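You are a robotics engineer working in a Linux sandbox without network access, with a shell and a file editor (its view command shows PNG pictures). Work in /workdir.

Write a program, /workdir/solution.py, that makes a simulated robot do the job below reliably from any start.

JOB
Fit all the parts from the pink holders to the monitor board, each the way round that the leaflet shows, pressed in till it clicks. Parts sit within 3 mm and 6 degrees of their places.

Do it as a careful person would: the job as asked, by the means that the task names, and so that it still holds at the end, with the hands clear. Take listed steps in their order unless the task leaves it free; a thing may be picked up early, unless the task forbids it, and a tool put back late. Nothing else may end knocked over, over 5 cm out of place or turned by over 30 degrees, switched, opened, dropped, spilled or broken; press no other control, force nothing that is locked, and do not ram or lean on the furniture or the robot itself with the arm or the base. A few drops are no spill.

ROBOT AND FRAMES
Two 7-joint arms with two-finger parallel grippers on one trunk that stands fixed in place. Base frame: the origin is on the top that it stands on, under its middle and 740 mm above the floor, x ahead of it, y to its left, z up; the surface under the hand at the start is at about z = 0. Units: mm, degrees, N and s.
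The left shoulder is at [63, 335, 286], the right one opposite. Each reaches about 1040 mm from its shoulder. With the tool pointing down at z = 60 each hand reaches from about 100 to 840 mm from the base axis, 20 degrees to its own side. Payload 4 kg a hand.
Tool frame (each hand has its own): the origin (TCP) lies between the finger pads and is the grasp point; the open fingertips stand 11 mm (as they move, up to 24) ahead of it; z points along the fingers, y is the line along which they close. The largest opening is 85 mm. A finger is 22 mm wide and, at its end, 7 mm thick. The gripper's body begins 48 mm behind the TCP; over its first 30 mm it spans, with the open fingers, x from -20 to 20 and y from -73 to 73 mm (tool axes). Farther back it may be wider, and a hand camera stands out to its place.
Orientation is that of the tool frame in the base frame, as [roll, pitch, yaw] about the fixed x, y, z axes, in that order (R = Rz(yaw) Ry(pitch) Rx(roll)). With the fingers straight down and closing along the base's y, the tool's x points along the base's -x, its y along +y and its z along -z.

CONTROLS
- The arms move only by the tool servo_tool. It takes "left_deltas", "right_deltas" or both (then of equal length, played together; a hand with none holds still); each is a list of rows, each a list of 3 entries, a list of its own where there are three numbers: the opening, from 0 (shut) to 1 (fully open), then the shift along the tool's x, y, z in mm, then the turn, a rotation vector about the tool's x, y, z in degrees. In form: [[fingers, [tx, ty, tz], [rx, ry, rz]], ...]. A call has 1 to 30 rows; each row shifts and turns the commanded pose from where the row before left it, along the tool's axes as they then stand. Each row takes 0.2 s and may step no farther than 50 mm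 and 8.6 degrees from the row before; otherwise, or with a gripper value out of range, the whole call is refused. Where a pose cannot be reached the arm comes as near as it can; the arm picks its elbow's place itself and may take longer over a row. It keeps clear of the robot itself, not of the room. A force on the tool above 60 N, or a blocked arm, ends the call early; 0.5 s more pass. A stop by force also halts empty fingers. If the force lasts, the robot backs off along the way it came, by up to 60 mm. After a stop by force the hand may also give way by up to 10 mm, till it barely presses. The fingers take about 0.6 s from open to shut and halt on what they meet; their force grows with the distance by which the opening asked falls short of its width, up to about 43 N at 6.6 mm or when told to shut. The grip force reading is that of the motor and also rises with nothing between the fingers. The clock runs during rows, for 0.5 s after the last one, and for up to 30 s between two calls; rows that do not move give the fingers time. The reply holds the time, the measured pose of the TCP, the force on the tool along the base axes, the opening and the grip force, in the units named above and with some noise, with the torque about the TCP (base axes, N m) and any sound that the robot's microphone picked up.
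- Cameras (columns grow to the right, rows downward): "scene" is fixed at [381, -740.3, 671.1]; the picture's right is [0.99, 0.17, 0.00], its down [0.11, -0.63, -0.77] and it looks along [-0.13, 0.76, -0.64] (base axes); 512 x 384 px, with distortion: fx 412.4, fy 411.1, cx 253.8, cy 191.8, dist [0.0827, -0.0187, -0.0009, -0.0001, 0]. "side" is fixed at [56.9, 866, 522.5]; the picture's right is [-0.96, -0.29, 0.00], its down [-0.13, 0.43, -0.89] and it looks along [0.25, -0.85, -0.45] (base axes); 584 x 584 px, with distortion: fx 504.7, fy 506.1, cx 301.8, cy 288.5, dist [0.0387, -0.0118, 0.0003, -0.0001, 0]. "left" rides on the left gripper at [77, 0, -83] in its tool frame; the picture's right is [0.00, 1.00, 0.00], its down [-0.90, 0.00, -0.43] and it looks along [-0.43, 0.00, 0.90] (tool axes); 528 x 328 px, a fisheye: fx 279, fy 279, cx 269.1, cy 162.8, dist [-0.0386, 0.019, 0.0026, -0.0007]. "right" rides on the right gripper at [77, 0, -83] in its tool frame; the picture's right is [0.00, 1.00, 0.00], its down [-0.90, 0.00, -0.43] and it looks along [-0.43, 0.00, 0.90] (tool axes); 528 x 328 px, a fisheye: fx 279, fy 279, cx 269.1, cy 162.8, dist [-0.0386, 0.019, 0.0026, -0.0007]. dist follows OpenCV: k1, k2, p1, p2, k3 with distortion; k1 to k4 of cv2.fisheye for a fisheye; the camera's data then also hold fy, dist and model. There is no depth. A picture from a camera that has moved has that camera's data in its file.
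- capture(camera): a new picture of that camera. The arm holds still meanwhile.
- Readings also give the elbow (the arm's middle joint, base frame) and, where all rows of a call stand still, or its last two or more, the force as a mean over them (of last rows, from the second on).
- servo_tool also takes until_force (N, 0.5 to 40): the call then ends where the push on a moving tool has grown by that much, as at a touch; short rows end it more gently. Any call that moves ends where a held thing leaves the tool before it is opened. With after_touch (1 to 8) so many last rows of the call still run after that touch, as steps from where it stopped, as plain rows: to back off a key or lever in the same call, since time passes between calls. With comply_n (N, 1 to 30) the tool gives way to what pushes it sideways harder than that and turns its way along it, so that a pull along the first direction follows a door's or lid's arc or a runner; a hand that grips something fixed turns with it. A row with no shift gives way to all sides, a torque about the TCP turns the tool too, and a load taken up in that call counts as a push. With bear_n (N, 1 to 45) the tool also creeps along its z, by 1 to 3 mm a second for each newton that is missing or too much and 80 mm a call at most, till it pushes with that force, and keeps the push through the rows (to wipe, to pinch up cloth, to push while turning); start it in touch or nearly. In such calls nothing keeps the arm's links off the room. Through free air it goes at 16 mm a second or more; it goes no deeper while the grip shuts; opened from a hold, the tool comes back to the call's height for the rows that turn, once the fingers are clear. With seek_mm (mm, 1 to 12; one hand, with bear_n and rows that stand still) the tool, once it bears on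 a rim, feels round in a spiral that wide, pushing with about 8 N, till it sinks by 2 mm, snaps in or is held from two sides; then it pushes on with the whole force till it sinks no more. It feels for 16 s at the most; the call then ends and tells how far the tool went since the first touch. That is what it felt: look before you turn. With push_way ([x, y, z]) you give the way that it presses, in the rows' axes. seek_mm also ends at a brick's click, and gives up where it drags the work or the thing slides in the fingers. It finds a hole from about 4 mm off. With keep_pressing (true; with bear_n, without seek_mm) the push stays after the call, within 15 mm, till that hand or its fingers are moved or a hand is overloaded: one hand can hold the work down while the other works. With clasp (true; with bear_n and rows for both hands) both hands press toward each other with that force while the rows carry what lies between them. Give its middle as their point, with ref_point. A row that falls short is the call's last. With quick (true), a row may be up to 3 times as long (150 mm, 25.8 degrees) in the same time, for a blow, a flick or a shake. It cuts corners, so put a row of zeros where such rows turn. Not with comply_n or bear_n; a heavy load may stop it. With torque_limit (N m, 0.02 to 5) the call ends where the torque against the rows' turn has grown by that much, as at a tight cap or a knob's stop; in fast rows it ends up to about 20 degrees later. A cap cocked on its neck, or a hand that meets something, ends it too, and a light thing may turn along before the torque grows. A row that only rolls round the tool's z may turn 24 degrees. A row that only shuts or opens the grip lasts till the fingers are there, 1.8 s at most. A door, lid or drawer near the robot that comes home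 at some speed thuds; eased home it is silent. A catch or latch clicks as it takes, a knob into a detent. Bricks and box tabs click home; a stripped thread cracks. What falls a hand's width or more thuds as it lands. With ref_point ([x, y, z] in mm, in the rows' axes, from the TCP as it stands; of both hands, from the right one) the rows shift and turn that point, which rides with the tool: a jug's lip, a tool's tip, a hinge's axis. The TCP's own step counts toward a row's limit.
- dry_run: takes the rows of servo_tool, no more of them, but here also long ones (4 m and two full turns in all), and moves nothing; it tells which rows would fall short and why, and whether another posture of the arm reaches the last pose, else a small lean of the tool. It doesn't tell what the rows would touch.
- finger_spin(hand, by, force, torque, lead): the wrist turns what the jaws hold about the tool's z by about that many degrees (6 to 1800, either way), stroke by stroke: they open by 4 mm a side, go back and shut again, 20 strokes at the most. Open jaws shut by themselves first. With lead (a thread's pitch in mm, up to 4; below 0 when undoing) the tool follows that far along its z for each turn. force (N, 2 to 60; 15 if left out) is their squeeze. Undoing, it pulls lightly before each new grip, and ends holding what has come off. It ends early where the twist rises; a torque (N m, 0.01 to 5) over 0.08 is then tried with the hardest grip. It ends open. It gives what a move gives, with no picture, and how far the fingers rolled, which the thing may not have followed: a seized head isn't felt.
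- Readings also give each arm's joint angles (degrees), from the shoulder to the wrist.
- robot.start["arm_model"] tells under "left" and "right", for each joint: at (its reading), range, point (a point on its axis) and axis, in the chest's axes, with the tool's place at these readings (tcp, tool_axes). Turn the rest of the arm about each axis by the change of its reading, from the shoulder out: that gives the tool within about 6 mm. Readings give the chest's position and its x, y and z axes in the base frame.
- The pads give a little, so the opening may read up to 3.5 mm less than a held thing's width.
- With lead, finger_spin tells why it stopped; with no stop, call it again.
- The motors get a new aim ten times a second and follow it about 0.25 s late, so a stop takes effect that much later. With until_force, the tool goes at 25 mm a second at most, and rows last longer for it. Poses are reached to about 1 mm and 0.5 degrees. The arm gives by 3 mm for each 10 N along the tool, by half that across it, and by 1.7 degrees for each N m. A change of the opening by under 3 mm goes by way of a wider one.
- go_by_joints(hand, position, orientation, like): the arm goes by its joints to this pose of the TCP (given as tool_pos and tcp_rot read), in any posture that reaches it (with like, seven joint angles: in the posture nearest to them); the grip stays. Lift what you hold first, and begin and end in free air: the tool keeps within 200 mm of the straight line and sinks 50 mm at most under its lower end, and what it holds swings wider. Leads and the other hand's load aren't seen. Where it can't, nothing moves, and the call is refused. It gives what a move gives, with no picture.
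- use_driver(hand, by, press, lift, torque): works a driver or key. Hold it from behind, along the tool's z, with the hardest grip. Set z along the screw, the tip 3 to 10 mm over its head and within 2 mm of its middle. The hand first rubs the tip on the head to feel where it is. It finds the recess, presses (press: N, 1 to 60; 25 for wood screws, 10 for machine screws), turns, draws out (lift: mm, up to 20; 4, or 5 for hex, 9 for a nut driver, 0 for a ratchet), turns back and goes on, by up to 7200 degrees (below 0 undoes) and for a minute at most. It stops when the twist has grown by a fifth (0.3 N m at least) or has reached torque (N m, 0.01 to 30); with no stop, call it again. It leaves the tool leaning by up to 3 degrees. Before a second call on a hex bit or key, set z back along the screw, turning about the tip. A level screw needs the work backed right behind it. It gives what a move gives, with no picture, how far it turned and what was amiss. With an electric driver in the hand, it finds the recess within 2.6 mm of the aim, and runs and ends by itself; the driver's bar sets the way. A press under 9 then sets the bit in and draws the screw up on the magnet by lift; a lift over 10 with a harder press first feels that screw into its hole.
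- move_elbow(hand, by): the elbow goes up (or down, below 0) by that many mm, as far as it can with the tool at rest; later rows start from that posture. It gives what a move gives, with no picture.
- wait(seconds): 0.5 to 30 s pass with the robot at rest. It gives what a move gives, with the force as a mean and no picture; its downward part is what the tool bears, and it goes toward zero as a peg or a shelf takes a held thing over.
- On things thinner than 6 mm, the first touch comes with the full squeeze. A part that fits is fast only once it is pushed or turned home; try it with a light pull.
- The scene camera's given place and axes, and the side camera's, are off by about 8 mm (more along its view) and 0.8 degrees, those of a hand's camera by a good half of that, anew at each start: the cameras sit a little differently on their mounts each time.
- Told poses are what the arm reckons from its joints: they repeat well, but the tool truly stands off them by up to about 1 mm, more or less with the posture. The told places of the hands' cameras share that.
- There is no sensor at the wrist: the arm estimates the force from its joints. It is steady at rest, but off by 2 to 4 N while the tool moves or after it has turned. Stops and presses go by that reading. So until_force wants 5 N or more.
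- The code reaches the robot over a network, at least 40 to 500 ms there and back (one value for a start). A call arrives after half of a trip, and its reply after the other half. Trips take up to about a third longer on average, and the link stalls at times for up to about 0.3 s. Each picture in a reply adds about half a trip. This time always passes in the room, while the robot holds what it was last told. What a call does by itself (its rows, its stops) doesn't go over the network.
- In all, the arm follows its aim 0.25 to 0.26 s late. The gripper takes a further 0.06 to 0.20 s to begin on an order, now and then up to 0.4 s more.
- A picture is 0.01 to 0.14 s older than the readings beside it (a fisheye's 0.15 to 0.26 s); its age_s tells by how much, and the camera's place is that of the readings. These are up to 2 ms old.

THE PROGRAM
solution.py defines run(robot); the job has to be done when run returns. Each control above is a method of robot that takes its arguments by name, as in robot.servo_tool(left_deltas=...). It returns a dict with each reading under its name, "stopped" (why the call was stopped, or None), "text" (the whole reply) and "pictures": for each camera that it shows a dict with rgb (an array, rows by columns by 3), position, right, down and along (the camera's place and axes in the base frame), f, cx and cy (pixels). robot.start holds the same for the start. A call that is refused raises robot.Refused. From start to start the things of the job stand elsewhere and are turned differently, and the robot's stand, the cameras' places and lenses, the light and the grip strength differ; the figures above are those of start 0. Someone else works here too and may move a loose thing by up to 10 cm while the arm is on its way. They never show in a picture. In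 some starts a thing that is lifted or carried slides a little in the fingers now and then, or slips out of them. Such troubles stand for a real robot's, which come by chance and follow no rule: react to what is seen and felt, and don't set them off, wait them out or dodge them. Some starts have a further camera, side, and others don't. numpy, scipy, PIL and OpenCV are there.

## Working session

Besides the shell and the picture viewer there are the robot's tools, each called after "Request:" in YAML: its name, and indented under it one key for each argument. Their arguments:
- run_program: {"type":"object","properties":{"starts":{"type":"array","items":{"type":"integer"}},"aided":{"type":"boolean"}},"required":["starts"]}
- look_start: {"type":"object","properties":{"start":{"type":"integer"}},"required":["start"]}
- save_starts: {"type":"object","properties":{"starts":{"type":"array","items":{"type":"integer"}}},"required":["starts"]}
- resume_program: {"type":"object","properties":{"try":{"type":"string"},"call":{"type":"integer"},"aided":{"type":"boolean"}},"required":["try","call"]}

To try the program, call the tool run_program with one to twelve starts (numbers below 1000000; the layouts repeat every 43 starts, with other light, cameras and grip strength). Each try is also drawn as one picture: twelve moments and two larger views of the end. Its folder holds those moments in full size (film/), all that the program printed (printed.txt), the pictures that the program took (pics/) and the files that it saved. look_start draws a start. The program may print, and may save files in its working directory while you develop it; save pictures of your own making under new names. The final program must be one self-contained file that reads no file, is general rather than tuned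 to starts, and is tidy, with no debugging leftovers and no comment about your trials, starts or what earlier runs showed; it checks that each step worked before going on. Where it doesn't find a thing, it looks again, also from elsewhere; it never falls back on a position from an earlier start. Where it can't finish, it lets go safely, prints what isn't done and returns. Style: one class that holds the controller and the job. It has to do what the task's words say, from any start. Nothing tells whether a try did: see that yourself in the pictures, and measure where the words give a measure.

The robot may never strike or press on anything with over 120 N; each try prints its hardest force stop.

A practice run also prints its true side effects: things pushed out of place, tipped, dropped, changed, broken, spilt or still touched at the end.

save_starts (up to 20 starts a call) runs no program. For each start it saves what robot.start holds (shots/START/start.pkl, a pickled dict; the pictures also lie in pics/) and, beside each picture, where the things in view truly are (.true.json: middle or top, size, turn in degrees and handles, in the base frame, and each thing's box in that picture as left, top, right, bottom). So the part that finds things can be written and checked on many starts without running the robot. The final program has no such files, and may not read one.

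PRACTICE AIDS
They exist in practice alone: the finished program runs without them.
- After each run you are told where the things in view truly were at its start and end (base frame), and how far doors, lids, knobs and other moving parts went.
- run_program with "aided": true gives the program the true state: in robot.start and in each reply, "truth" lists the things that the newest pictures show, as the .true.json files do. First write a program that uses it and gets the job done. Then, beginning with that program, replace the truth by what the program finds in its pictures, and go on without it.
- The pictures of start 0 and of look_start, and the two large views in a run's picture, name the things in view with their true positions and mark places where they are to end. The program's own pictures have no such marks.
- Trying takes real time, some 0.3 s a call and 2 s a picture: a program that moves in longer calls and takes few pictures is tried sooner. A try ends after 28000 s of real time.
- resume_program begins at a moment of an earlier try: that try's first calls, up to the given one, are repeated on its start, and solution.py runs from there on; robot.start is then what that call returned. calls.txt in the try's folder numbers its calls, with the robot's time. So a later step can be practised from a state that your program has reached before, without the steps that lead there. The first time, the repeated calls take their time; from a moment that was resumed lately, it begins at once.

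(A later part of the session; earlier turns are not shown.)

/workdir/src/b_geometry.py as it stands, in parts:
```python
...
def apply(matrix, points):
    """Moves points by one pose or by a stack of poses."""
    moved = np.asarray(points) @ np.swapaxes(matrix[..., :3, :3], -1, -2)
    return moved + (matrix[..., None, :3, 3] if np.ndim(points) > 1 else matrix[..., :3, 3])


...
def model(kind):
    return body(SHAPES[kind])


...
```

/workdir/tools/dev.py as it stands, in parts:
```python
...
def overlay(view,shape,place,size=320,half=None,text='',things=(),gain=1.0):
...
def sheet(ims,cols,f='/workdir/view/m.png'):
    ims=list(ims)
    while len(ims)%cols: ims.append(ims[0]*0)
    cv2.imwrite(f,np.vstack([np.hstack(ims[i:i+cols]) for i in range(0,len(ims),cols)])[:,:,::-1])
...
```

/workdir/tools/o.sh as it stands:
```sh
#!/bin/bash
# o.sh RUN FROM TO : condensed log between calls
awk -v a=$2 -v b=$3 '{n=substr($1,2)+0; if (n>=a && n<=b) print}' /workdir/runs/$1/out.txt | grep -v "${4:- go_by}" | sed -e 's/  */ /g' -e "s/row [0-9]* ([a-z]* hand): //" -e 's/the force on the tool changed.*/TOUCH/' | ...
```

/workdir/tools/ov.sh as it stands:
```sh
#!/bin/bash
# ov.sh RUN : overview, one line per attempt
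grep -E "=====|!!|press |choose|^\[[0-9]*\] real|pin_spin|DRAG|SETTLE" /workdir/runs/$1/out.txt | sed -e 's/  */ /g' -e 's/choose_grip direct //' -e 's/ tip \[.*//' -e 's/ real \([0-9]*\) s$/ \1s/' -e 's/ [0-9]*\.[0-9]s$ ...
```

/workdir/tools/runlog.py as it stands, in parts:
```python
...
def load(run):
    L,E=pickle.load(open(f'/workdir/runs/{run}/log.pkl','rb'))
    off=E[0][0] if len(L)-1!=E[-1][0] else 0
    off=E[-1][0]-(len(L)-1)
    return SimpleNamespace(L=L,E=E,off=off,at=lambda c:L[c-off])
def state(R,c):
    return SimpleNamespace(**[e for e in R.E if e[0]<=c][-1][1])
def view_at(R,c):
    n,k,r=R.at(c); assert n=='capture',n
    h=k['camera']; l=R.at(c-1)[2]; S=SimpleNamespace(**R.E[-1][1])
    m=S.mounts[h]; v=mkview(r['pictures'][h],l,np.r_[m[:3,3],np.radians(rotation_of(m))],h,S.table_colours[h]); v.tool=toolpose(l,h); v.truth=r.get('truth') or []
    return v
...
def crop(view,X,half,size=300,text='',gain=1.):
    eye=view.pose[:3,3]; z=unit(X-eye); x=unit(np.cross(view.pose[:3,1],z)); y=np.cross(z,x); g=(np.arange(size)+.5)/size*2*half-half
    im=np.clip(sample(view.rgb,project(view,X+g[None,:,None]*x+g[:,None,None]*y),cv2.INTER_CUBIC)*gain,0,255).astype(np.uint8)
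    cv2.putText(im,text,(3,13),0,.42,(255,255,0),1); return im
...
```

Request:
run_program:
  starts: [9,10,13,15,17,19,21,24,28,32,33,36]
  aided: true

```text
start 9: the program ran to its end; ended at 1267 s after 594 calls; force stops 0; side effects: none; picture: runs/027_start9/film.png
truly, at the start (base frame, mm): cell sensing card middle [328.0, 321.0, 26.0], turned -88.0 degrees; cell sensing card middle [440.0, -214.0, 26.0], turned 92.0 degrees; cell sensing card middle [378.0, -217.0, 26.0], turned -88.0 degrees; purple controller module middle [167.0, 192.0, 9.0], turned -72.0 degrees; display module middle [534.0, 344.0, 10.0], turned -97.0 degrees; red clock module middle [269.0, -132.0, 13.0], turned 164.0 degrees; round black buzzer middle [218.0, -63.0, 11.0], turned 45.0 degrees; silver knob middle [420.0, -306.0, 9.0], turned 124.0 degrees; blue relay middle [167.0, 26.0, 17.0], turned 28.0 degrees; blue relay middle [153.0, -58.0, 17.0], turned -17.0 degrees; red blade fuse middle [220.0, -10.0, 2.0], turned -172.0 degrees; yellow blade fuse middle [225.0, 39.0, 2.0], turned 5.0 degrees; green terminal plug middle [221.0, 153.0, 12.0], turned -19.0 degrees; orange terminal plug middle [414.0, 315.0, 17.0], turned -27.0 degrees; monitor main board middle [355.0, 55.0, 19.0], turned -90.0 degrees; monitor board leaflet middle [610.0, 39.0, 133.0], turned -89.0 degrees
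truly, at the end (base frame, mm): cell sensing card middle [305.0, 51.0, 36.0], turned -90.0 degrees; cell sensing card middle [361.0, 52.0, 36.0], turned -90.0 degrees; cell sensing card middle [333.0, 52.0, 36.0], turned -90.0 degrees; purple controller module middle [351.0, 128.0, 27.0], turned -90.0 degrees; display module middle [399.0, 116.0, 28.0], turned -90.0 degrees; red clock module middle [397.0, -35.0, 26.0], turned -90.0 degrees; round black buzzer middle [399.0, 9.0, 29.0], turned -90.0 degrees; silver knob middle [399.0, 49.0, 34.0], turned -116.0 degrees; blue relay middle [313.0, 1.0, 34.0], turned -91.0 degrees; blue relay middle [355.0, 1.0, 34.0], turned -90.0 degrees; red blade fuse middle [355.0, -37.0, 28.0], turned -90.0 degrees; yellow blade fuse middle [313.0, -37.0, 28.0], turned -90.0 degrees; green terminal plug middle [305.0, 144.0, 29.0], turned -90.0 degrees; orange terminal plug middle [305.0, 104.0, 28.0], turned -90.0 degrees; yellow banana plug middle [215.0, -466.0, 7.0], turned -90.0 degrees; red banana plug middle [255.0, -436.0, 7.0], turned -90.0 degrees
truly, parts that move: door lever turns from 0 (shut) to 40 (open) degrees: -0 at the start, -0 to -0 on the way, -0 at the end
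[594] All parts are fitted.

start 10: the program ran to its end; ended at 1336 s after 625 calls; force stops 0; side effects: none; picture: runs/027_start10/film.png
truly, at the start (base frame, mm): cell sensing card middle [314.0, 318.0, 26.0], turned -91.0 degrees; cell sensing card middle [445.0, -217.0, 26.0], turned 90.0 degrees; cell sensing card middle [383.0, -217.0, 26.0], turned -90.0 degrees; purple controller module middle [209.0, 246.0, 12.0], turned -175.0 degrees; display module middle [179.0, 382.0, 10.0], turned -176.0 degrees; red clock module middle [156.0, -204.0, 8.0], turned -52.0 degrees; round black buzzer middle [373.0, 392.0, 11.0], turned -179.0 degrees; silver knob middle [547.0, -278.0, 9.0], turned 27.0 degrees; blue relay middle [209.0, 6.0, 17.0], turned -28.0 degrees; blue relay middle [505.0, -232.0, 17.0], turned -65.0 degrees; red blade fuse middle [148.0, 148.0, 2.0], turned -93.0 degrees; yellow blade fuse middle [153.0, 12.0, 2.0], turned -81.0 degrees; green terminal plug middle [263.0, -318.0, 12.0], turned -47.0 degrees; orange terminal plug middle [413.0, 397.0, 12.0], turned 167.0 degrees; pink parts holder middle [343.0, 277.0, 8.0], turned -91.0 degrees; monitor main board middle [355.0, 55.0, 19.0], turned -90.0 degrees
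truly, at the end (base frame, mm): cell sensing card middle [304.0, 52.0, 36.0], turned -90.0 degrees; cell sensing card middle [360.0, 51.0, 36.0], turned -90.0 degrees; cell sensing card middle [332.0, 52.0, 36.0], turned -90.0 degrees; purple controller module middle [350.0, 127.0, 27.0], turned -90.0 degrees; display module middle [398.0, 115.0, 28.0], turned -90.0 degrees; red clock module middle [395.0, -35.0, 27.0], turned -90.0 degrees; round black buzzer middle [397.0, 8.0, 29.0], turned -90.0 degrees; silver knob middle [398.0, 49.0, 34.0], turned 114.0 degrees; blue relay middle [311.0, 2.0, 34.0], turned -89.0 degrees; blue relay middle [353.0, 1.0, 34.0], turned -90.0 degrees; red blade fuse middle [353.0, -37.0, 28.0], turned -90.0 degrees; yellow blade fuse middle [311.0, -38.0, 28.0], turned -90.0 degrees; green terminal plug middle [304.0, 144.0, 29.0], turned 89.0 degrees; orange terminal plug middle [304.0, 103.0, 28.0], turned -90.0 degrees; yellow banana plug middle [215.0, -466.0, 7.0], turned -90.0 degrees; red banana plug middle [255.0, -436.0, 7.0], turned -90.0 degrees
[625] All parts are fitted.

start 13: the program ran to its end; ended at 1492 s after 693 calls; force stops 0; side effects: none; picture: runs/027_start13/film.png
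truly, at the start (base frame, mm): cell sensing card middle [341.0, 361.0, 26.0], turned -88.0 degrees; cell sensing card middle [445.0, -217.0, 26.0], turned 90.0 degrees; cell sensing card middle [383.0, -217.0, 26.0], turned -90.0 degrees; purple controller module middle [471.0, 3.0, 9.0], turned -102.0 degrees; display module middle [150.0, 46.0, 10.0], turned 165.0 degrees; red clock module middle [151.0, -135.0, 8.0], turned 79.0 degrees; round black buzzer middle [253.0, 388.0, 16.0], turned 70.0 degrees; silver knob middle [425.0, -289.0, 9.0], turned -73.0 degrees; blue relay middle [168.0, 164.0, 17.0], turned -40.0 degrees; blue relay middle [479.0, -232.0, 22.0], turned -52.0 degrees; red blade fuse middle [401.0, 236.0, 5.0], turned 98.0 degrees; yellow blade fuse middle [208.0, 101.0, 2.0], turned 101.0 degrees; green terminal plug middle [208.0, -71.0, 12.0], turned -39.0 degrees; orange terminal plug middle [228.0, 202.0, 12.0], turned 43.0 degrees; monitor board leaflet middle [617.0, 55.0, 133.0], turned -90.0 degrees; pink parts holder middle [372.0, 322.0, 8.0], turned -88.0 degrees
truly, at the end (base frame, mm): cell sensing card middle [305.0, 51.0, 36.0], turned -90.0 degrees; cell sensing card middle [361.0, 51.0, 36.0], turned -90.0 degrees; cell sensing card middle [333.0, 52.0, 36.0], turned -90.0 degrees; purple controller module middle [351.0, 127.0, 27.0], turned -90.0 degrees; display module middle [399.0, 115.0, 28.0], turned -90.0 degrees; red clock module middle [397.0, -35.0, 27.0], turned -90.0 degrees; round black buzzer middle [399.0, 10.0, 29.0], turned 90.0 degrees; silver knob middle [399.0, 49.0, 34.0], turned 12.0 degrees; blue relay middle [355.0, 1.0, 34.0], turned -89.0 degrees; blue relay middle [313.0, 1.0, 34.0], turned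 -90.0 degrees; red blade fuse middle [355.0, -38.0, 28.0], turned -90.0 degrees; yellow blade fuse middle [313.0, -38.0, 28.0], turned 90.0 degrees; green terminal plug middle [305.0, 143.0, 29.0], turned 91.0 degrees; orange terminal plug middle [305.0, 103.0, 29.0], turned -90.0 degrees; yellow banana plug middle [215.0, -466.0, 7.0], turned -90.0 degrees; red banana plug middle [255.0, -436.0, 7.0], turned -90.0 degrees
[254] clock: the arm finds no way
[525] yellow fuse: the fingers missed it
[537] yellow fuse: it is not where it was
[693] All parts are fitted.

start 15: the program ran to its end; ended at 1432 s after 654 calls; force stops 0; side effects: none; picture: runs/027_start15/film.png
truly, at the start (base frame, mm): cell sensing card middle [325.0, 327.0, 26.0], turned -90.0 degrees; cell sensing card middle [445.0, -217.0, 26.0], turned 90.0 degrees; cell sensing card middle [383.0, -217.0, 26.0], turned -90.0 degrees; purple controller module middle [139.0, 154.0, 9.0], turned 66.0 degrees; display module middle [477.0, 3.0, 10.0], turned 82.0 degrees; red clock module middle [238.0, -253.0, 11.0], turned 44.0 degrees; round black buzzer middle [264.0, 407.0, 11.0], turned -60.0 degrees; silver knob middle [309.0, -330.0, 9.0], turned 159.0 degrees; blue relay middle [126.0, 31.0, 17.0], turned -155.0 degrees; blue relay middle [482.0, 161.0, 17.0], turned -40.0 degrees; red blade fuse middle [357.0, 195.0, 2.0], turned 161.0 degrees; yellow blade fuse middle [527.0, -245.0, 2.0], turned 86.0 degrees; green terminal plug middle [212.0, -32.0, 12.0], turned -161.0 degrees; orange terminal plug middle [198.0, 41.0, 12.0], turned -130.0 degrees; monitor main board middle [355.0, 55.0, 19.0], turned -90.0 degrees; monitor board leaflet middle [617.0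, 55.0, 133.0], turned -90.0 degrees
truly, at the end (base frame, mm): cell sensing card middle [305.0, 51.0, 36.0], turned -90.0 degrees; cell sensing card middle [361.0, 51.0, 36.0], turned -90.0 degrees; cell sensing card middle [333.0, 51.0, 35.0], turned -90.0 degrees; purple controller module middle [351.0, 127.0, 27.0], turned -90.0 degrees; display module middle [399.0, 115.0, 28.0], turned -90.0 degrees; red clock module middle [397.0, -35.0, 27.0], turned -90.0 degrees; round black buzzer middle [399.0, 9.0, 29.0], turned -90.0 degrees; silver knob middle [399.0, 49.0, 34.0], turned 120.0 degrees; blue relay middle [355.0, 1.0, 34.0], turned -90.0 degrees; blue relay middle [313.0, 1.0, 34.0], turned -89.0 degrees; red blade fuse middle [355.0, -38.0, 28.0], turned -90.0 degrees; yellow blade fuse middle [313.0, -38.0, 28.0], turned 90.0 degrees; green terminal plug middle [305.0, 143.0, 29.0], turned -90.0 degrees; orange terminal plug middle [305.0, 103.0, 28.0], turned 90.0 degrees; yellow banana plug middle [215.0, -467.0, 7.0], turned -90.0 degrees; red banana plug middle [255.0, -437.0, 7.0], turned -90.0 degrees
[654] All parts are fitted.

start 17: the program ran to its end; ended at 1407 s after 655 calls; force stops 0; side effects: none; picture: runs/027_start17/film.png
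truly, at the start (base frame, mm): cell sensing card middle [325.0, 327.0, 26.0], turned -90.0 degrees; cell sensing card middle [390.0, -228.0, 26.0], turned 105.0 degrees; cell sensing card middle [331.0, -245.0, 26.0], turned -75.0 degrees; purple controller module middle [432.0, 409.0, 9.0], turned -118.0 degrees; display module middle [588.0, 343.0, 10.0], turned -67.0 degrees; red clock module middle [137.0, -49.0, 8.0], turned 57.0 degrees; round black buzzer middle [202.0, 120.0, 11.0], turned -170.0 degrees; silver knob middle [175.0, 0.0, 9.0], turned -16.0 degrees; blue relay middle [496.0, 288.0, 12.0], turned -12.0 degrees; blue relay middle [154.0, 159.0, 17.0], turned 20.0 degrees; red blade fuse middle [382.0, 211.0, 7.0], turned 122.0 degrees; yellow blade fuse middle [305.0, -271.0, 7.0], turned 99.0 degrees; green terminal plug middle [475.0, -313.0, 12.0], turned 110.0 degrees; orange terminal plug middle [136.0, 264.0, 12.0], turned -95.0 degrees; monitor main board middle [355.0, 55.0, 19.0], turned -90.0 degrees; monitor board leaflet middle [608.0, 52.0, 133.0], turned -89.0 degrees
truly, at the end (base frame, mm): cell sensing card middle [305.0, 51.0, 36.0], turned -90.0 degrees; cell sensing card middle [361.0, 51.0, 36.0], turned -90.0 degrees; cell sensing card middle [333.0, 51.0, 36.0], turned -90.0 degrees; purple controller module middle [351.0, 127.0, 27.0], turned -90.0 degrees; display module middle [399.0, 115.0, 28.0], turned -90.0 degrees; red clock module middle [397.0, -35.0, 26.0], turned -90.0 degrees; round black buzzer middle [399.0, 9.0, 29.0], turned -90.0 degrees; silver knob middle [399.0, 49.0, 34.0], turned 82.0 degrees; blue relay middle [313.0, 1.0, 34.0], turned -89.0 degrees; blue relay middle [355.0, 1.0, 34.0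], turned -90.0 degrees; red blade fuse middle [355.0, -38.0, 28.0], turned -90.0 degrees; yellow blade fuse middle [313.0, -38.0, 28.0], turned -90.0 degrees; green terminal plug middle [305.0, 143.0, 29.0], turned -90.0 degrees; orange terminal plug middle [305.0, 103.0, 28.0], turned -89.0 degrees; yellow banana plug middle [215.0, -467.0, 7.0], turned -90.0 degrees; red banana plug middle [255.0, -437.0, 7.0], turned -90.0 degrees
[655] All parts are fitted.

start 19: the program ran to its end; ended at 1981 s after 824 calls; force stops 0; side effects: none; picture: runs/027_start19/film.png
truly, at the start (base frame, mm): cell sensing card middle [334.0, 270.0, 26.0], turned -88.0 degrees; cell sensing card middle [445.0, -266.0, 26.0], turned 89.0 degrees; cell sensing card middle [383.0, -265.0, 26.0], turned -91.0 degrees; purple controller module middle [236.0, 318.0, 12.0], turned 104.0 degrees; display module middle [443.0, 371.0, 10.0], turned 0.0 degrees; red clock module middle [187.0, 86.0, 8.0], turned 34.0 degrees; round black buzzer middle [269.0, 374.0, 11.0], turned -177.0 degrees; silver knob middle [546.0, -347.0, 9.0], turned 165.0 degrees; blue relay middle [149.0, 179.0, 17.0], turned 173.0 degrees; blue relay middle [210.0, -108.0, 17.0], turned -156.0 degrees; red blade fuse middle [190.0, 146.0, 2.0], turned -11.0 degrees; yellow blade fuse middle [200.0, -174.0, 2.0], turned 5.0 degrees; green terminal plug middle [306.0, -230.0, 17.0], turned 60.0 degrees; orange terminal plug middle [489.0, 95.0, 12.0], turned -169.0 degrees; monitor main board middle [355.0, 5.0, 19.0], turned -90.0 degrees; monitor board leaflet middle [617.0, 5.0, 133.0], turned -90.0 degrees
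truly, at the end (base frame, mm): cell sensing card middle [302.0, 2.0, 36.0], turned -89.0 degrees; cell sensing card middle [358.0, 3.0, 36.0], turned -89.0 degrees; cell sensing card middle [330.0, 3.0, 36.0], turned -89.0 degrees; purple controller module middle [347.0, 79.0, 27.0], turned -89.0 degrees; display module middle [395.0, 68.0, 28.0], turned -89.0 degrees; red clock module middle [396.0, -82.0, 26.0], turned -89.0 degrees; round black buzzer middle [397.0, -39.0, 29.0], turned -89.0 degrees; silver knob middle [396.0, 2.0, 34.0], turned -146.0 degrees; blue relay middle [311.0, -48.0, 34.0], turned -90.0 degrees; blue relay middle [353.0, -47.0, 34.0], turned -89.0 degrees; red blade fuse middle [354.0, -87.0, 28.0], turned -89.0 degrees; yellow blade fuse middle [312.0, -87.0, 28.0], turned 91.0 degrees; green terminal plug middle [300.0, 94.0, 29.0], turned -88.0 degrees; orange terminal plug middle [301.0, 54.0, 28.0], turned 91.0 degrees; yellow banana plug middle [215.0, -517.0, 7.0], turned -90.0 degrees; red banana plug middle [255.0, -487.0, 7.0], turned -90.0 degrees
[204] display: it is in its socket but has not clicked
[281] display: it is in its socket but has not clicked
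[369] display: it does not go in
[824] All parts are fitted.

start 21: the program ran to its end; ended at 1951 s after 898 calls; force stops 0; side effects: none; picture: runs/027_start21/film.png
truly, at the start (base frame, mm): cell sensing card middle [275.0, 277.0, 26.0], turned -90.0 degrees; cell sensing card middle [395.0, -267.0, 26.0], turned 90.0 degrees; cell sensing card middle [333.0, -267.0, 26.0], turned -90.0 degrees; purple controller module middle [142.0, 31.0, 9.0], turned 7.0 degrees; display module middle [42.0, 201.0, 10.0], turned 92.0 degrees; red clock module middle [296.0, -358.0, 8.0], turned 128.0 degrees; round black buzzer middle [419.0, -1.0, 11.0], turned -133.0 degrees; silver knob middle [183.0, -167.0, 14.0], turned -145.0 degrees; blue relay middle [524.0, 275.0, 17.0], turned 115.0 degrees; blue relay middle [239.0, -158.0, 22.0], turned -164.0 degrees; red blade fuse middle [191.0, 332.0, 2.0], turned -39.0 degrees; yellow blade fuse middle [427.0, -247.0, 7.0], turned 159.0 degrees; green terminal plug middle [186.0, 88.0, 12.0], turned -94.0 degrees; orange terminal plug middle [240.0, 208.0, 17.0], turned 23.0 degrees; monitor board leaflet middle [558.0, 21.0, 133.0], turned -89.0 degrees; monitor main board middle [305.0, 5.0, 19.0], turned -90.0 degrees
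truly, at the end (base frame, mm): cell sensing card middle [280.0, 3.0, 36.0], turned -91.0 degrees; cell sensing card middle [308.0, 2.0, 36.0], turned -91.0 degrees; cell sensing card middle [252.0, 3.0, 36.0], turned -91.0 degrees; purple controller module middle [300.0, 78.0, 27.0], turned -91.0 degrees; display module middle [348.0, 66.0, 28.0], turned -91.0 degrees; red clock module middle [343.0, -84.0, 26.0], turned -91.0 degrees; round black buzzer middle [346.0, -40.0, 29.0], turned 89.0 degrees; silver knob middle [346.0, 0.0, 34.0], turned -129.0 degrees; blue relay middle [301.0, -48.0, 34.0], turned -91.0 degrees; blue relay middle [260.0, -47.0, 34.0], turned -92.0 degrees; red blade fuse middle [301.0, -86.0, 28.0], turned 89.0 degrees; yellow blade fuse middle [259.0, -86.0, 28.0], turned -91.0 degrees; green terminal plug middle [254.0, 96.0, 28.0], turned -91.0 degrees; orange terminal plug middle [253.0, 55.0, 28.0], turned 90.0 degrees; yellow banana plug middle [165.0, -516.0, 7.0], turned -90.0 degrees; blue banana plug middle [245.0, -509.0, 7.0], turned -90.0 degrees
[302] clock: it has slid too far between the fingers
[304] putting a part aside: it slipped out of the fingers
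[784] orange plug: it slipped out of the fingers
[898] All parts are fitted.

start 24: the program ran to its end; ended at 1296 s after 622 calls; force stops 0; side effects: none; picture: runs/027_start24/film.png
truly, at the start (base frame, mm): cell sensing card middle [312.0, 330.0, 26.0], turned -90.0 degrees; cell sensing card middle [343.0, -229.0, 26.0], turned 93.0 degrees; cell sensing card middle [281.0, -231.0, 26.0], turned -87.0 degrees; purple controller module middle [470.0, 363.0, 12.0], turned 6.0 degrees; display module middle [196.0, 379.0, 10.0], turned -146.0 degrees; red clock module middle [119.0, 17.0, 8.0], turned 106.0 degrees; round black buzzer middle [374.0, 406.0, 11.0], turned 173.0 degrees; silver knob middle [180.0, 113.0, 9.0], turned 124.0 degrees; blue relay middle [134.0, 204.0, 17.0], turned 25.0 degrees; blue relay middle [306.0, -151.0, 13.0], turned 91.0 degrees; red blade fuse middle [322.0, 198.0, 2.0], turned -163.0 degrees; yellow blade fuse middle [252.0, -178.0, 7.0], turned 8.0 degrees; green terminal plug middle [167.0, -29.0, 12.0], turned -107.0 degrees; orange terminal plug middle [236.0, 130.0, 12.0], turned -3.0 degrees; monitor main board middle [355.0, 55.0, 19.0], turned -90.0 degrees; monitor board leaflet middle [597.0, 99.0, 133.0], turned -87.0 degrees
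truly, at the end (base frame, mm): cell sensing card middle [302.0, 53.0, 36.0], turned -91.0 degrees; cell sensing card middle [358.0, 52.0, 36.0], turned -91.0 degrees; cell sensing card middle [330.0, 52.0, 36.0], turned -91.0 degrees; purple controller module middle [349.0, 128.0, 27.0], turned -91.0 degrees; display module middle [397.0, 115.0, 28.0], turned -91.0 degrees; red clock module middle [392.0, -35.0, 26.0], turned -91.0 degrees; round black buzzer middle [395.0, 8.0, 29.0], turned 89.0 degrees; silver knob middle [396.0, 49.0, 34.0], turned -111.0 degrees; blue relay middle [309.0, 3.0, 34.0], turned -90.0 degrees; blue relay middle [351.0, 2.0, 34.0], turned -92.0 degrees; red blade fuse middle [350.0, -37.0, 28.0], turned -91.0 degrees; yellow blade fuse middle [308.0, -36.0, 28.0], turned -91.0 degrees; green terminal plug middle [304.0, 144.0, 28.0], turned 89.0 degrees; orange terminal plug middle [303.0, 104.0, 29.0], turned 89.0 degrees; yellow banana plug middle [215.0, -466.0, 7.0], turned -90.0 degrees; red banana plug middle [255.0, -436.0, 7.0], turned -90.0 degrees
[622] All parts are fitted.

start 28: the program ran to its end; ended at 1547 s after 740 calls; force stops 0; side effects: none; picture: runs/027_start28/film.png
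truly, at the start (base frame, mm): cell sensing card middle [275.0, 277.0, 26.0], turned -90.0 degrees; cell sensing card middle [377.0, -254.0, 26.0], turned 91.0 degrees; cell sensing card middle [315.0, -255.0, 26.0], turned -89.0 degrees; purple controller module middle [230.0, 354.0, 9.0], turned 2.0 degrees; display module middle [108.0, 118.0, 10.0], turned -56.0 degrees; red clock module middle [467.0, -299.0, 8.0], turned -61.0 degrees; round black buzzer middle [516.0, 264.0, 11.0], turned 43.0 degrees; silver knob middle [307.0, -316.0, 9.0], turned -1.0 degrees; blue relay middle [362.0, 249.0, 13.0], turned 9.0 degrees; blue relay middle [149.0, 35.0, 17.0], turned -149.0 degrees; red blade fuse middle [158.0, 295.0, 2.0], turned 44.0 degrees; yellow blade fuse middle [112.0, -8.0, 2.0], turned -67.0 degrees; green terminal plug middle [429.0, -8.0, 12.0], turned 42.0 degrees; orange terminal plug middle [331.0, 345.0, 12.0], turned 1.0 degrees; door lever middle [722.0, 662.0, 281.0], turned to -0.0 degrees (shut 0.0, open 40.0); monitor board leaflet middle [567.0, 5.0, 133.0], turned -90.0 degrees
truly, at the end (base frame, mm): cell sensing card middle [283.0, 1.0, 36.0], turned -90.0 degrees; cell sensing card middle [311.0, 1.0, 36.0], turned -90.0 degrees; cell sensing card middle [255.0, 1.0, 36.0], turned -90.0 degrees; purple controller module middle [301.0, 77.0, 27.0], turned -90.0 degrees; display module middle [349.0, 65.0, 28.0], turned -90.0 degrees; red clock module middle [348.0, -85.0, 26.0], turned -90.0 degrees; round black buzzer middle [349.0, -41.0, 29.0], turned 90.0 degrees; silver knob middle [349.0, -1.0, 34.0], turned -145.0 degrees; blue relay middle [306.0, -49.0, 34.0], turned -91.0 degrees; blue relay middle [263.0, -49.0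, 34.0], turned -89.0 degrees; red blade fuse middle [306.0, -88.0, 28.0], turned -90.0 degrees; yellow blade fuse middle [264.0, -88.0, 28.0], turned -90.0 degrees; green terminal plug middle [255.0, 93.0, 29.0], turned -89.0 degrees; orange terminal plug middle [255.0, 53.0, 29.0], turned -90.0 degrees; yellow banana plug middle [165.0, -516.0, 7.0], turned -90.0 degrees; blue banana plug middle [245.0, -509.0, 7.0], turned -90.0 degrees
truly, parts that move: door lever turns from 0 (shut) to 40 (open) degrees: -0 at the start, -0 to -0 on the way, -0 at the end
[350] knob: the fingers missed it
[361] knob: it is not where it was
[740] All parts are fitted.

start 32: the program ran to its end; ended at 1390 s after 679 calls; force stops 0; side effects: none; picture: runs/027_start32/film.png
truly, at the start (base frame, mm): cell sensing card middle [345.0, 348.0, 26.0], turned -94.0 degrees; cell sensing card middle [429.0, -215.0, 26.0], turned 90.0 degrees; cell sensing card middle [367.0, -215.0, 26.0], turned -90.0 degrees; purple controller module middle [148.0, 131.0, 9.0], turned 131.0 degrees; display module middle [269.0, 403.0, 12.0], turned 120.0 degrees; red clock module middle [122.0, -106.0, 8.0], turned -135.0 degrees; round black buzzer middle [130.0, 193.0, 11.0], turned 11.0 degrees; silver knob middle [222.0, -92.0, 11.0], turned -83.0 degrees; blue relay middle [437.0, 282.0, 22.0], turned -107.0 degrees; blue relay middle [236.0, -218.0, 22.0], turned 94.0 degrees; red blade fuse middle [269.0, 214.0, 2.0], turned 136.0 degrees; yellow blade fuse middle [341.0, -336.0, 2.0], turned -106.0 degrees; green terminal plug middle [398.0, -297.0, 12.0], turned -73.0 degrees; orange terminal plug middle [161.0, 259.0, 12.0], turned 110.0 degrees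; pink parts holder middle [372.0, 306.0, 8.0], turned -94.0 degrees; monitor board leaflet middle [617.0, 55.0, 133.0], turned -90.0 degrees
truly, at the end (base frame, mm): cell sensing card middle [304.0, 52.0, 36.0], turned -90.0 degrees; cell sensing card middle [360.0, 51.0, 36.0], turned -90.0 degrees; cell sensing card middle [332.0, 52.0, 36.0], turned -90.0 degrees; purple controller module middle [350.0, 128.0, 27.0], turned -90.0 degrees; display module middle [398.0, 116.0, 28.0], turned -90.0 degrees; red clock module middle [395.0, -35.0, 26.0], turned -90.0 degrees; round black buzzer middle [397.0, 10.0, 29.0], turned -90.0 degrees; silver knob middle [398.0, 49.0, 34.0], turned -113.0 degrees; blue relay middle [311.0, 2.0, 34.0], turned -90.0 degrees; blue relay middle [353.0, 1.0, 34.0], turned -90.0 degrees; red blade fuse middle [353.0, -38.0, 28.0], turned -90.0 degrees; yellow blade fuse middle [311.0, -37.0, 28.0], turned -90.0 degrees; green terminal plug middle [304.0, 144.0, 29.0], turned 89.0 degrees; orange terminal plug middle [304.0, 104.0, 28.0], turned 90.0 degrees; yellow banana plug middle [215.0, -466.0, 7.0], turned -90.0 degrees; red banana plug middle [255.0, -436.0, 7.0], turned -90.0 degrees
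[186] display: it slipped out of the fingers
[278] clock: the fingers missed it
[383] knob: it slipped out of the fingers
[679] All parts are fitted.

start 33: the program ran to its end; ended at 1674 s after 649 calls; force stops 0; side effects: none; picture: runs/027_start33/film.png
truly, at the start (base frame, mm): cell sensing card middle [325.0, 277.0, 26.0], turned -90.0 degrees; cell sensing card middle [445.0, -267.0, 26.0], turned 90.0 degrees; cell sensing card middle [383.0, -267.0, 26.0], turned -90.0 degrees; purple controller module middle [595.0, 292.0, 9.0], turned 154.0 degrees; display module middle [134.0, 193.0, 10.0], turned 113.0 degrees; red clock module middle [412.0, -145.0, 12.0], turned 13.0 degrees; round black buzzer middle [164.0, 28.0, 11.0], turned 75.0 degrees; silver knob middle [148.0, -86.0, 9.0], turned 89.0 degrees; blue relay middle [226.0, -44.0, 17.0], turned -46.0 degrees; blue relay middle [295.0, -144.0, 17.0], turned 167.0 degrees; red blade fuse middle [399.0, 217.0, 7.0], turned -54.0 degrees; yellow blade fuse middle [243.0, 109.0, 2.0], turned -91.0 degrees; green terminal plug middle [198.0, -272.0, 12.0], turned 81.0 degrees; orange terminal plug middle [276.0, 238.0, 17.0], turned -34.0 degrees; pink parts holder middle [355.0, 237.0, 8.0], turned -90.0 degrees; pink parts holder middle [355.0, -227.0, 8.0], turned -90.0 degrees
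truly, at the end (base frame, mm): cell sensing card middle [305.0, 2.0, 36.0], turned -90.0 degrees; cell sensing card middle [361.0, 2.0, 36.0], turned -90.0 degrees; cell sensing card middle [333.0, 2.0, 36.0], turned -90.0 degrees; purple controller module middle [352.0, 78.0, 27.0], turned -90.0 degrees; display module middle [400.0, 66.0, 28.0], turned -90.0 degrees; red clock module middle [397.0, -84.0, 26.0], turned -90.0 degrees; round black buzzer middle [399.0, -40.0, 29.0], turned 90.0 degrees; silver knob middle [399.0, 0.0, 34.0], turned 153.0 degrees; blue relay middle [355.0, -48.0, 34.0], turned -90.0 degrees; blue relay middle [313.0, -48.0, 34.0], turned -90.0 degrees; red blade fuse middle [355.0, -87.0, 28.0], turned -90.0 degrees; yellow blade fuse middle [313.0, -87.0, 28.0], turned 90.0 degrees; green terminal plug middle [306.0, 94.0, 29.0], turned -90.0 degrees; orange terminal plug middle [306.0, 54.0, 28.0], turned -91.0 degrees; yellow banana plug middle [215.0, -517.0, 7.0], turned -90.0 degrees; red banana plug middle [255.0, -487.0, 7.0], turned -90.0 degrees
[483] yellow fuse: the arm finds no way
[497] yellow fuse: the arm finds no way
[649] All parts are fitted.

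start 36: the program ran to its end; ended at 1396 s after 663 calls; force stops 0; side effects: none; picture: runs/027_start36/film.png
truly, at the start (base frame, mm): cell sensing card middle [325.0, 327.0, 26.0], turned -90.0 degrees; cell sensing card middle [445.0, -215.0, 26.0], turned 85.0 degrees; cell sensing card middle [383.0, -210.0, 26.0], turned -95.0 degrees; purple controller module middle [388.0, 274.0, 16.0], turned -43.0 degrees; display module middle [278.0, 342.0, 13.0], turned 105.0 degrees; red clock module middle [523.0, -270.0, 8.0], turned 123.0 degrees; round black buzzer middle [153.0, 83.0, 11.0], turned 19.0 degrees; silver knob middle [281.0, -131.0, 14.0], turned 71.0 degrees; blue relay middle [205.0, 204.0, 17.0], turned 52.0 degrees; blue relay middle [212.0, 0.0, 17.0], turned -83.0 degrees; red blade fuse middle [170.0, 295.0, 2.0], turned -128.0 degrees; yellow blade fuse middle [148.0, -276.0, 2.0], turned 172.0 degrees; green terminal plug middle [353.0, -242.0, 17.0], turned 91.0 degrees; orange terminal plug middle [368.0, 396.0, 12.0], turned 76.0 degrees; monitor board leaflet middle [617.0, 99.0, 133.0], turned -90.0 degrees; monitor main board middle [355.0, 55.0, 19.0], turned -90.0 degrees
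truly, at the end (base frame, mm): cell sensing card middle [305.0, 51.0, 36.0], turned -90.0 degrees; cell sensing card middle [361.0, 51.0, 36.0], turned -90.0 degrees; cell sensing card middle [333.0, 51.0, 36.0], turned -90.0 degrees; purple controller module middle [351.0, 127.0, 27.0], turned -90.0 degrees; display module middle [399.0, 115.0, 28.0], turned -90.0 degrees; red clock module middle [398.0, -35.0, 26.0], turned -90.0 degrees; round black buzzer middle [400.0, 9.0, 29.0], turned -90.0 degrees; silver knob middle [399.0, 49.0, 34.0], turned 53.0 degrees; blue relay middle [314.0, 1.0, 34.0], turned -91.0 degrees; blue relay middle [356.0, 1.0, 34.0], turned -90.0 degrees; red blade fuse middle [356.0, -38.0, 28.0], turned -90.0 degrees; yellow blade fuse middle [314.0, -38.0, 28.0], turned 90.0 degrees; green terminal plug middle [306.0, 143.0, 29.0], turned -90.0 degrees; orange terminal plug middle [305.0, 103.0, 28.0], turned -89.0 degrees; yellow banana plug middle [215.0, -467.0, 7.0], turned -90.0 degrees; red banana plug middle [255.0, -437.0, 7.0], turned -90.0 degrees
[611] green plug: it slipped out of the fingers
[663] All parts are fitted.
```

```bash
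cd /workdir; tools/py tools/fin.py $(ls runs | grep ^027) | cut -c1-330; tools/py x/tilts.py 027 | grep -v "^  " 
```

```text
027_start10 14 | buzzer [1.0, -1.0, 0.5, 3.0, -0.0]
027_start13 14 | green plug [0.4, 0.0, 0.3, 4.0, 1.0]
027_start15 14 | 
027_start17 14 | 
027_start19 14 | 
027_start21 14 | 
027_start24 14 | 
027_start28 14 | 
027_start32 14 | 
027_start33 14 | 
027_start36 14 | green plug [0.4, 1.0, 0.3, 4.0, -0.0]
027_start9 14 | 
card 36 final [ 5 21  9  1] aim [ 1 20 14  1]
display 12 final [5 6 1] aim [7 5]
controller 12 final [1 6 4 1] aim [1 5 2 0 1 0 2 1]
clock 12 final [6 3 2 1] aim [5 3 3 1]
buzzer 12 final [2 7 2 1] aim [0 1 1 8 1 1]
knob 12 final [12] aim [0 8 3 1]
relay 24 final [ 2 10  9  3] aim [ 2  7 13  2]
red fuse 12 final [ 2 10] aim [1 3 2 6]
yellow fuse 12 final [ 1 11] aim [1 1 5 4 0 0 0 1]
orange plug 12 final [2 8 2] aim [6 5 1]
green plug 12 final [3 7 0 0 2] aim [2 7 2 0 0 1]
```

```bash
cd /workdir && tools/ov.sh 027_start19 260 | sed -n 5,12p; tools/o.sh 027_start19 168 225 | cut -c1-190
```

```text
[165] 3 display 449s | T left cost 1.0 w 36 lean 0.0 tilts 0 0 | press F off [ 1.9 -1.5 2.7] | !! display: it is in its socket but has not clicked
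[204] 3 display 522s | settle SETTLE F | T right cost 1.0 w 36 lean 0.0 tilts 3 0 | press F off [1.7 4.3 4.2] | press F off [2.3 1. 3.1] | !! display: it is in its socket but has not clicked
[281] 3 display 647s | settle SETTLE F | T left cost 1.0 w 36 lean 0.0 tilts 5 0 | press F off [5.8 3.8 7.7] | press F off [-7.6 2.1 -0.6] | press F off [1.7 0.7 7. ] | !! display: it does not go in
[369] 3 display 780s | T right cost 1.0 w 36 lean 0.0 tilts 6 0 | press T off [ 0.1 -0.1 0.9]
[410] 4 controller 846s | T right cost 2.5 w 52 lean 7.5 tilts 11 8 | press T off [0.2 0.7 0.5]
[445] 5 clock 906s | T right cost 1.7 w 34 lean -15.0 tilts 14 15 | press T off [-0.2 0.2 0.4]
[481] 6 buzzer 960s | T left cost 1.8 w 22 lean -15.0 tilts 15 15 | pin_spin 0.0 | press T off [0.4 0.3 0. ]
[530] 7 knob 1032s | T right cost 0.9 w 20 lean 0.0 tilts 0 0 | press T off [ 0.2 -0.5 -0.5]
[177] fit_part display q 1.09 e 0.65 [442.4 367.6 9.3] yaw 179.6 tilt 0 | err [-0.6 -3.4 -0.7] yaw 0.0 tilt 0 0.8s
[177] choose_grip direct True left cost 1.0 w 36 lean 0.0 tilts 0 0 open 50.0 tip [0. 0. 2.2] to [398.9 64.6 17.6] 0.2s
[178] servo l t 458.6 [354.0, 299.9, 95.1] F [-2.0, 8.3, 1.3] op 50.4 0.0 [-2.0, 8.34, 1.32] 
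[181] track display q 1.04 e 0.53 [442.7 367.5 9.3] yaw 179.7 tilt 0 | err [-0.3 -3.5 -0.7] yaw 0.0 tilt 0 moved [-0.3 0.1 0. ] [ 0. -0. 0.] 0.4s
[182] servo l {'until_force': 7} t 465.9 [443.0, 367.6, 55.1] F [1.3, 0.6, 0.8] op 50.4 0.1 
[183] servo l {'until_force': 7} t 468.3 [442.1, 367.7, 26.0] F [0.6, 0.4, 1.3] op 50.4 0.0 
[184] servo l t 470.3 [442.0, 367.8, 26.1] F [0.6, 0.5, 1.5] op 36.0 11.3 [0.66, 0.44, 1.39] 
[185] servo l t 473.2 [441.6, 367.6, 93.2] F [0.0, -0.7, -1.4] op 36.0 11.3 [-0.29, -0.55, -1.32] 
[188] track display q 0.76 e 0.55 [401.1 64.7 76.3] yaw -90.0 tilt 0 | err [ 2.1 -0.3 0.3] yaw 90.0 tilt 1 moved [0.5 2. 0.2] [0.1 0.1 0.3] 0.4s
[188] refit_board [354.5 2.5 -1. ] [0.41, 0.49, 0.06] 0.1s
[189] servo l {'until_force': 7} t 486.0 [396.0, 62.0, 55.0] F [-0.4, -0.6, 0.7] op 36.0 11.0 
[190] servo l t 488.1 [396.2, 61.6, 55.4] F [-0.3, -0.5, 0.3] op 36.0 23.1 [-0.41, -0.63, 0.29] 
[192] track display q 0.94 e 0.55 [398.2 62. 38.9] yaw -89.7 tilt 0 | err [ 2.2 -0. -0.1] yaw 90.0 tilt 2 moved [-0.2 -0.2 0. ] [ 0.4 -0. -0.1] 0.2s
[192] refit_board [354.4 3.3 -0.9] [0.47, 0.39, 0.07] 0.1s
[193] servo l t 491.8 [396.3, 63.0, 52.8] F [-0.3, -0.5, 0.7] op 36.0 23.0 [-0.33, -0.58, 0.64] 
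[193] seated [396.2 62.8 43.4] off [0.1 0.2 9.4] [-0.1 -0.1 0.2]
[194] servo l {'until_force': 6} t 494.0 [396.5, 62.5, 51.2] F [0.1, 0.4, -0.3] op 36.0 23.3 TOUCH
[195] servo l {'bear_n': 9, 'push_way': [0.01, 0.01, 1.0]} t 496.5 [396.8, 62.2, 51.1] F [-0.5, 2.0, 7.6] op 36.0 23.2 [-1.19, 2.13, 8.12] 
[196] servo l {'bear_n': 11, 'push_way': [0.01, 0.0, 1.0], 'seek_mm': 3} t 513.6 [399.2, 61.8, 47.4] F [-3.8, 0.0, 9.3] op 36.0 23.4 [0.33, 0.6, 6.64] [2.2, -0.2, -3.6] 
[197] servo l t 515.1 [398.5, 61.4, 47.1] F [-4.6, 0.1, 9.8] op 36.0 23.5 [-4.61, 0.09, 9.61] 
[198] servo l {'bear_n': 14, 'push_way': [0.02, 0.01, 1.0]} t 517.5 [398.4, 61.3, 47.0] F [-4.7, 0.8, 12.1] op 36.0 23.5 [-4.99, 0.84, 13.24] 
[199] servo l {'bear_n': 18, 'push_way': [0.02, 0.01, 1.0]} t 520.1 [398.5, 61.2, 47.0] F [-6.1, 1.8, 18.1] op 36.0 23.2 [-5.8, 1.53, 17.05] 
[200] servo l {'bear_n': 22, 'push_way': [0.01, 0.01, 1.0]} t 522.6 [398.1, 61.3, 46.1] F [-6.6, 2.3, 21.1] op 36.0 23.4 [-6.79, 2.18, 20.92] 
[200] press False off [ 1.9 -1.5 2.7] 28.2s
[202] track display q 0.74 e 0.53 [400. 62.6 30.7] yaw -89.1 tilt 3 | err [ 2. 0.6 -0.3] yaw 91.0 tilt 6 moved [-0.9 -0.1 1.1] [ 0.8 -2.7 0.4] 0.2s
[203] servo l t 527.3 [398.0, 61.7, 46.2] F [0.3, -0.6, -0.5] op 49.6 0.0 [0.3, -0.54, -0.34] 
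[204] servo l t 529.8 [400.5, 61.7, 79.3] F [0.5, -0.7, -1.2] op 49.6 0.0 [0.13, -0.67, -1.19] 
[204] !! display: it is in its socket but has not clicked
[204] ===== 3 display real 522 s
[205] servo l t 532.4 [400.8, 62.1, 88.0] F [0.6, -1.2, -1.0] op 49.6 0.0 [0.5, -0.94, -0.97] 
[206] servo l t 534.7 [400.7, 62.1, 87.8] F [0.7, -1.2, -0.6] op 85.3 0.0 [0.56, -1.23, -0.65] 
[215] refit_board [353.2 4.2 -0.3] [0.04, -0.04, 0.4] 0.2s
[215] track display q 0.63 e 0.49 [399.2 62.3 29. ] yaw -91.1 tilt 2 | err [ 1.2 0.3 -2. ] yaw 91.0 tilt 6 moved [2.1 2.5 2.1] [ 0.3 -1.7 -1.5] 0.6s
[216] servo l t 551.6 [419.3, -49.1, 116.0] F [-0.7, 1.2, -0.9] op 0.0 19.7 [-0.79, 1.18, -1.06] 
[218] servo l {'until_force': 7} t 562.9 [397.2, 64.3, 73.0] F [-0.3, 0.0, -0.1] op 0.0 19.3 
[219] servo l {'until_force': 5} t 565.8 [397.1, 64.1, 66.0] F [-0.2, -0.1, 1.0] op 0.0 19.1 TOUCH
[220] servo l {'bear_n': 10, 'push_way': [0.0, 0.0, 1.0]} t 568.3 [397.0, 63.9, 65.7] F [-2.4, 1.8, 9.5] op 0.0 19.9 [-2.11, 1.88, 9.23] 
[221] servo l {'bear_n': 16, 'push_way': [-0.0, 0.01, 1.0]} t 570.8 [397.0, 63.8, 65.5] F [-3.8, 3.5, 15.7] op 0.0 19.9 [-3.61, 3.38, 15.16] 
[222] servo l {'bear_n': 22, 'push_way': [0.0, 0.01, 1.0]} t 573.3 [396.9, 64.0, 65.3] F [-5.3, 4.0, 22.0] op 0.0 14.2 [-5.19, 4.01, 21.68] 
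[223] servo l {'bear_n': 28, 'push_way': [-0.0, 0.01, 1.0]} t 575.7 [396.9, 63.9, 65.3] F [-6.2, 5.0, 26.9] op 0.0 14.0 [-6.46, 5.13, 27.51] 
[224] servo l t 577.6 [397.1, 64.7, 79.3] F [0.4, -0.3, -0.8] op 0.0 19.7 [0.34, -0.06, -0.6] 
[225] servo l t 580.5 [397.0, 64.3, 90.8] F [-0.3, -0.7, -0.8] op 0.0 19.8 [-0.32, -0.44, -0.79] 
```

```bash
cd /workdir && grep -E "spot_part display|fit_part display" runs/027_start19/out.txt | cut -c1-170; cat > x/v1.py <<'EOF'
from runlog import *
R=load('027_start19'); S=state(R,165); ims=[]
part=[p for p in S.loose if p.kind=='display'][0]
cs=[c for c in range(165,182) if R.at(c)[0]=='capture']; V=[view_at(R,c) for c in cs]
c0=apply(part.place,model('display').centre)
for v in V: ims.append(crop(v,c0,55,330))
for v in V: ims.append(overlay(v,model('display'),part.place,330,55,'survey est'))
sheet(ims,4)
EOF
tools/py x/v1.py
```

```text
[63]    fit_part display q 0.39 e 0.29 [548.8 443.7  17.8] yaw 159.6 tilt 90 | err [105.8  72.7   7.8] yaw 0.0 tilt 0 2.7s
[63]    fit_part display q 0.46 e 0.35 [419.1 462.   17.8] yaw -12.5 tilt 90 | err [-23.9  91.    7.8] yaw 0.0 tilt 0 2.3s
[63]    fit_part display q 0.06 e 0.00 [761.  270.4  39.8] yaw 77.3 tilt 90 | err [ 318.  -100.6   29.8] yaw 0.0 tilt 0 3.1s
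[63]    fit_part display q 0.77 e 0.65 [443.2 370.    9.4] yaw -0.7 tilt 0 | err [ 0.2 -1.  -0.6] yaw 0.0 tilt 0 3.6s
[63]    fit_part display q 0.08 e 0.02 [760.9 319.8   9.3] yaw -79.2 tilt 31 | err [317.9 -51.2  -0.7] yaw 0.0 tilt 0 2.1s
[63]    spot_part display q 0.77 e 0.65 [443.2 370.    9.4] yaw -0.7 tilt 0 | err [ 0.2 -1.  -0.6] yaw 0.0 tilt 0 21.4s
[177]    fit_part display q 1.09 e 0.65 [442.4 367.6   9.3] yaw 179.6 tilt 0 | err [-0.6 -3.4 -0.7] yaw 0.0 tilt 0 0.8s
[384]    fit_part display q 1.21 e 0.76 [394.8  63.4  31.6] yaw 91.8 tilt 6 | err [-0.2 -0.6  0.6] yaw 92.0 tilt 6 1.3s
[384]    spot_part display q 1.21 e 0.76 [394.8  63.4  31.6] yaw 91.8 tilt 6 | err [-0.2 -0.6  0.6] yaw 92.0 tilt 6 1.8s
```

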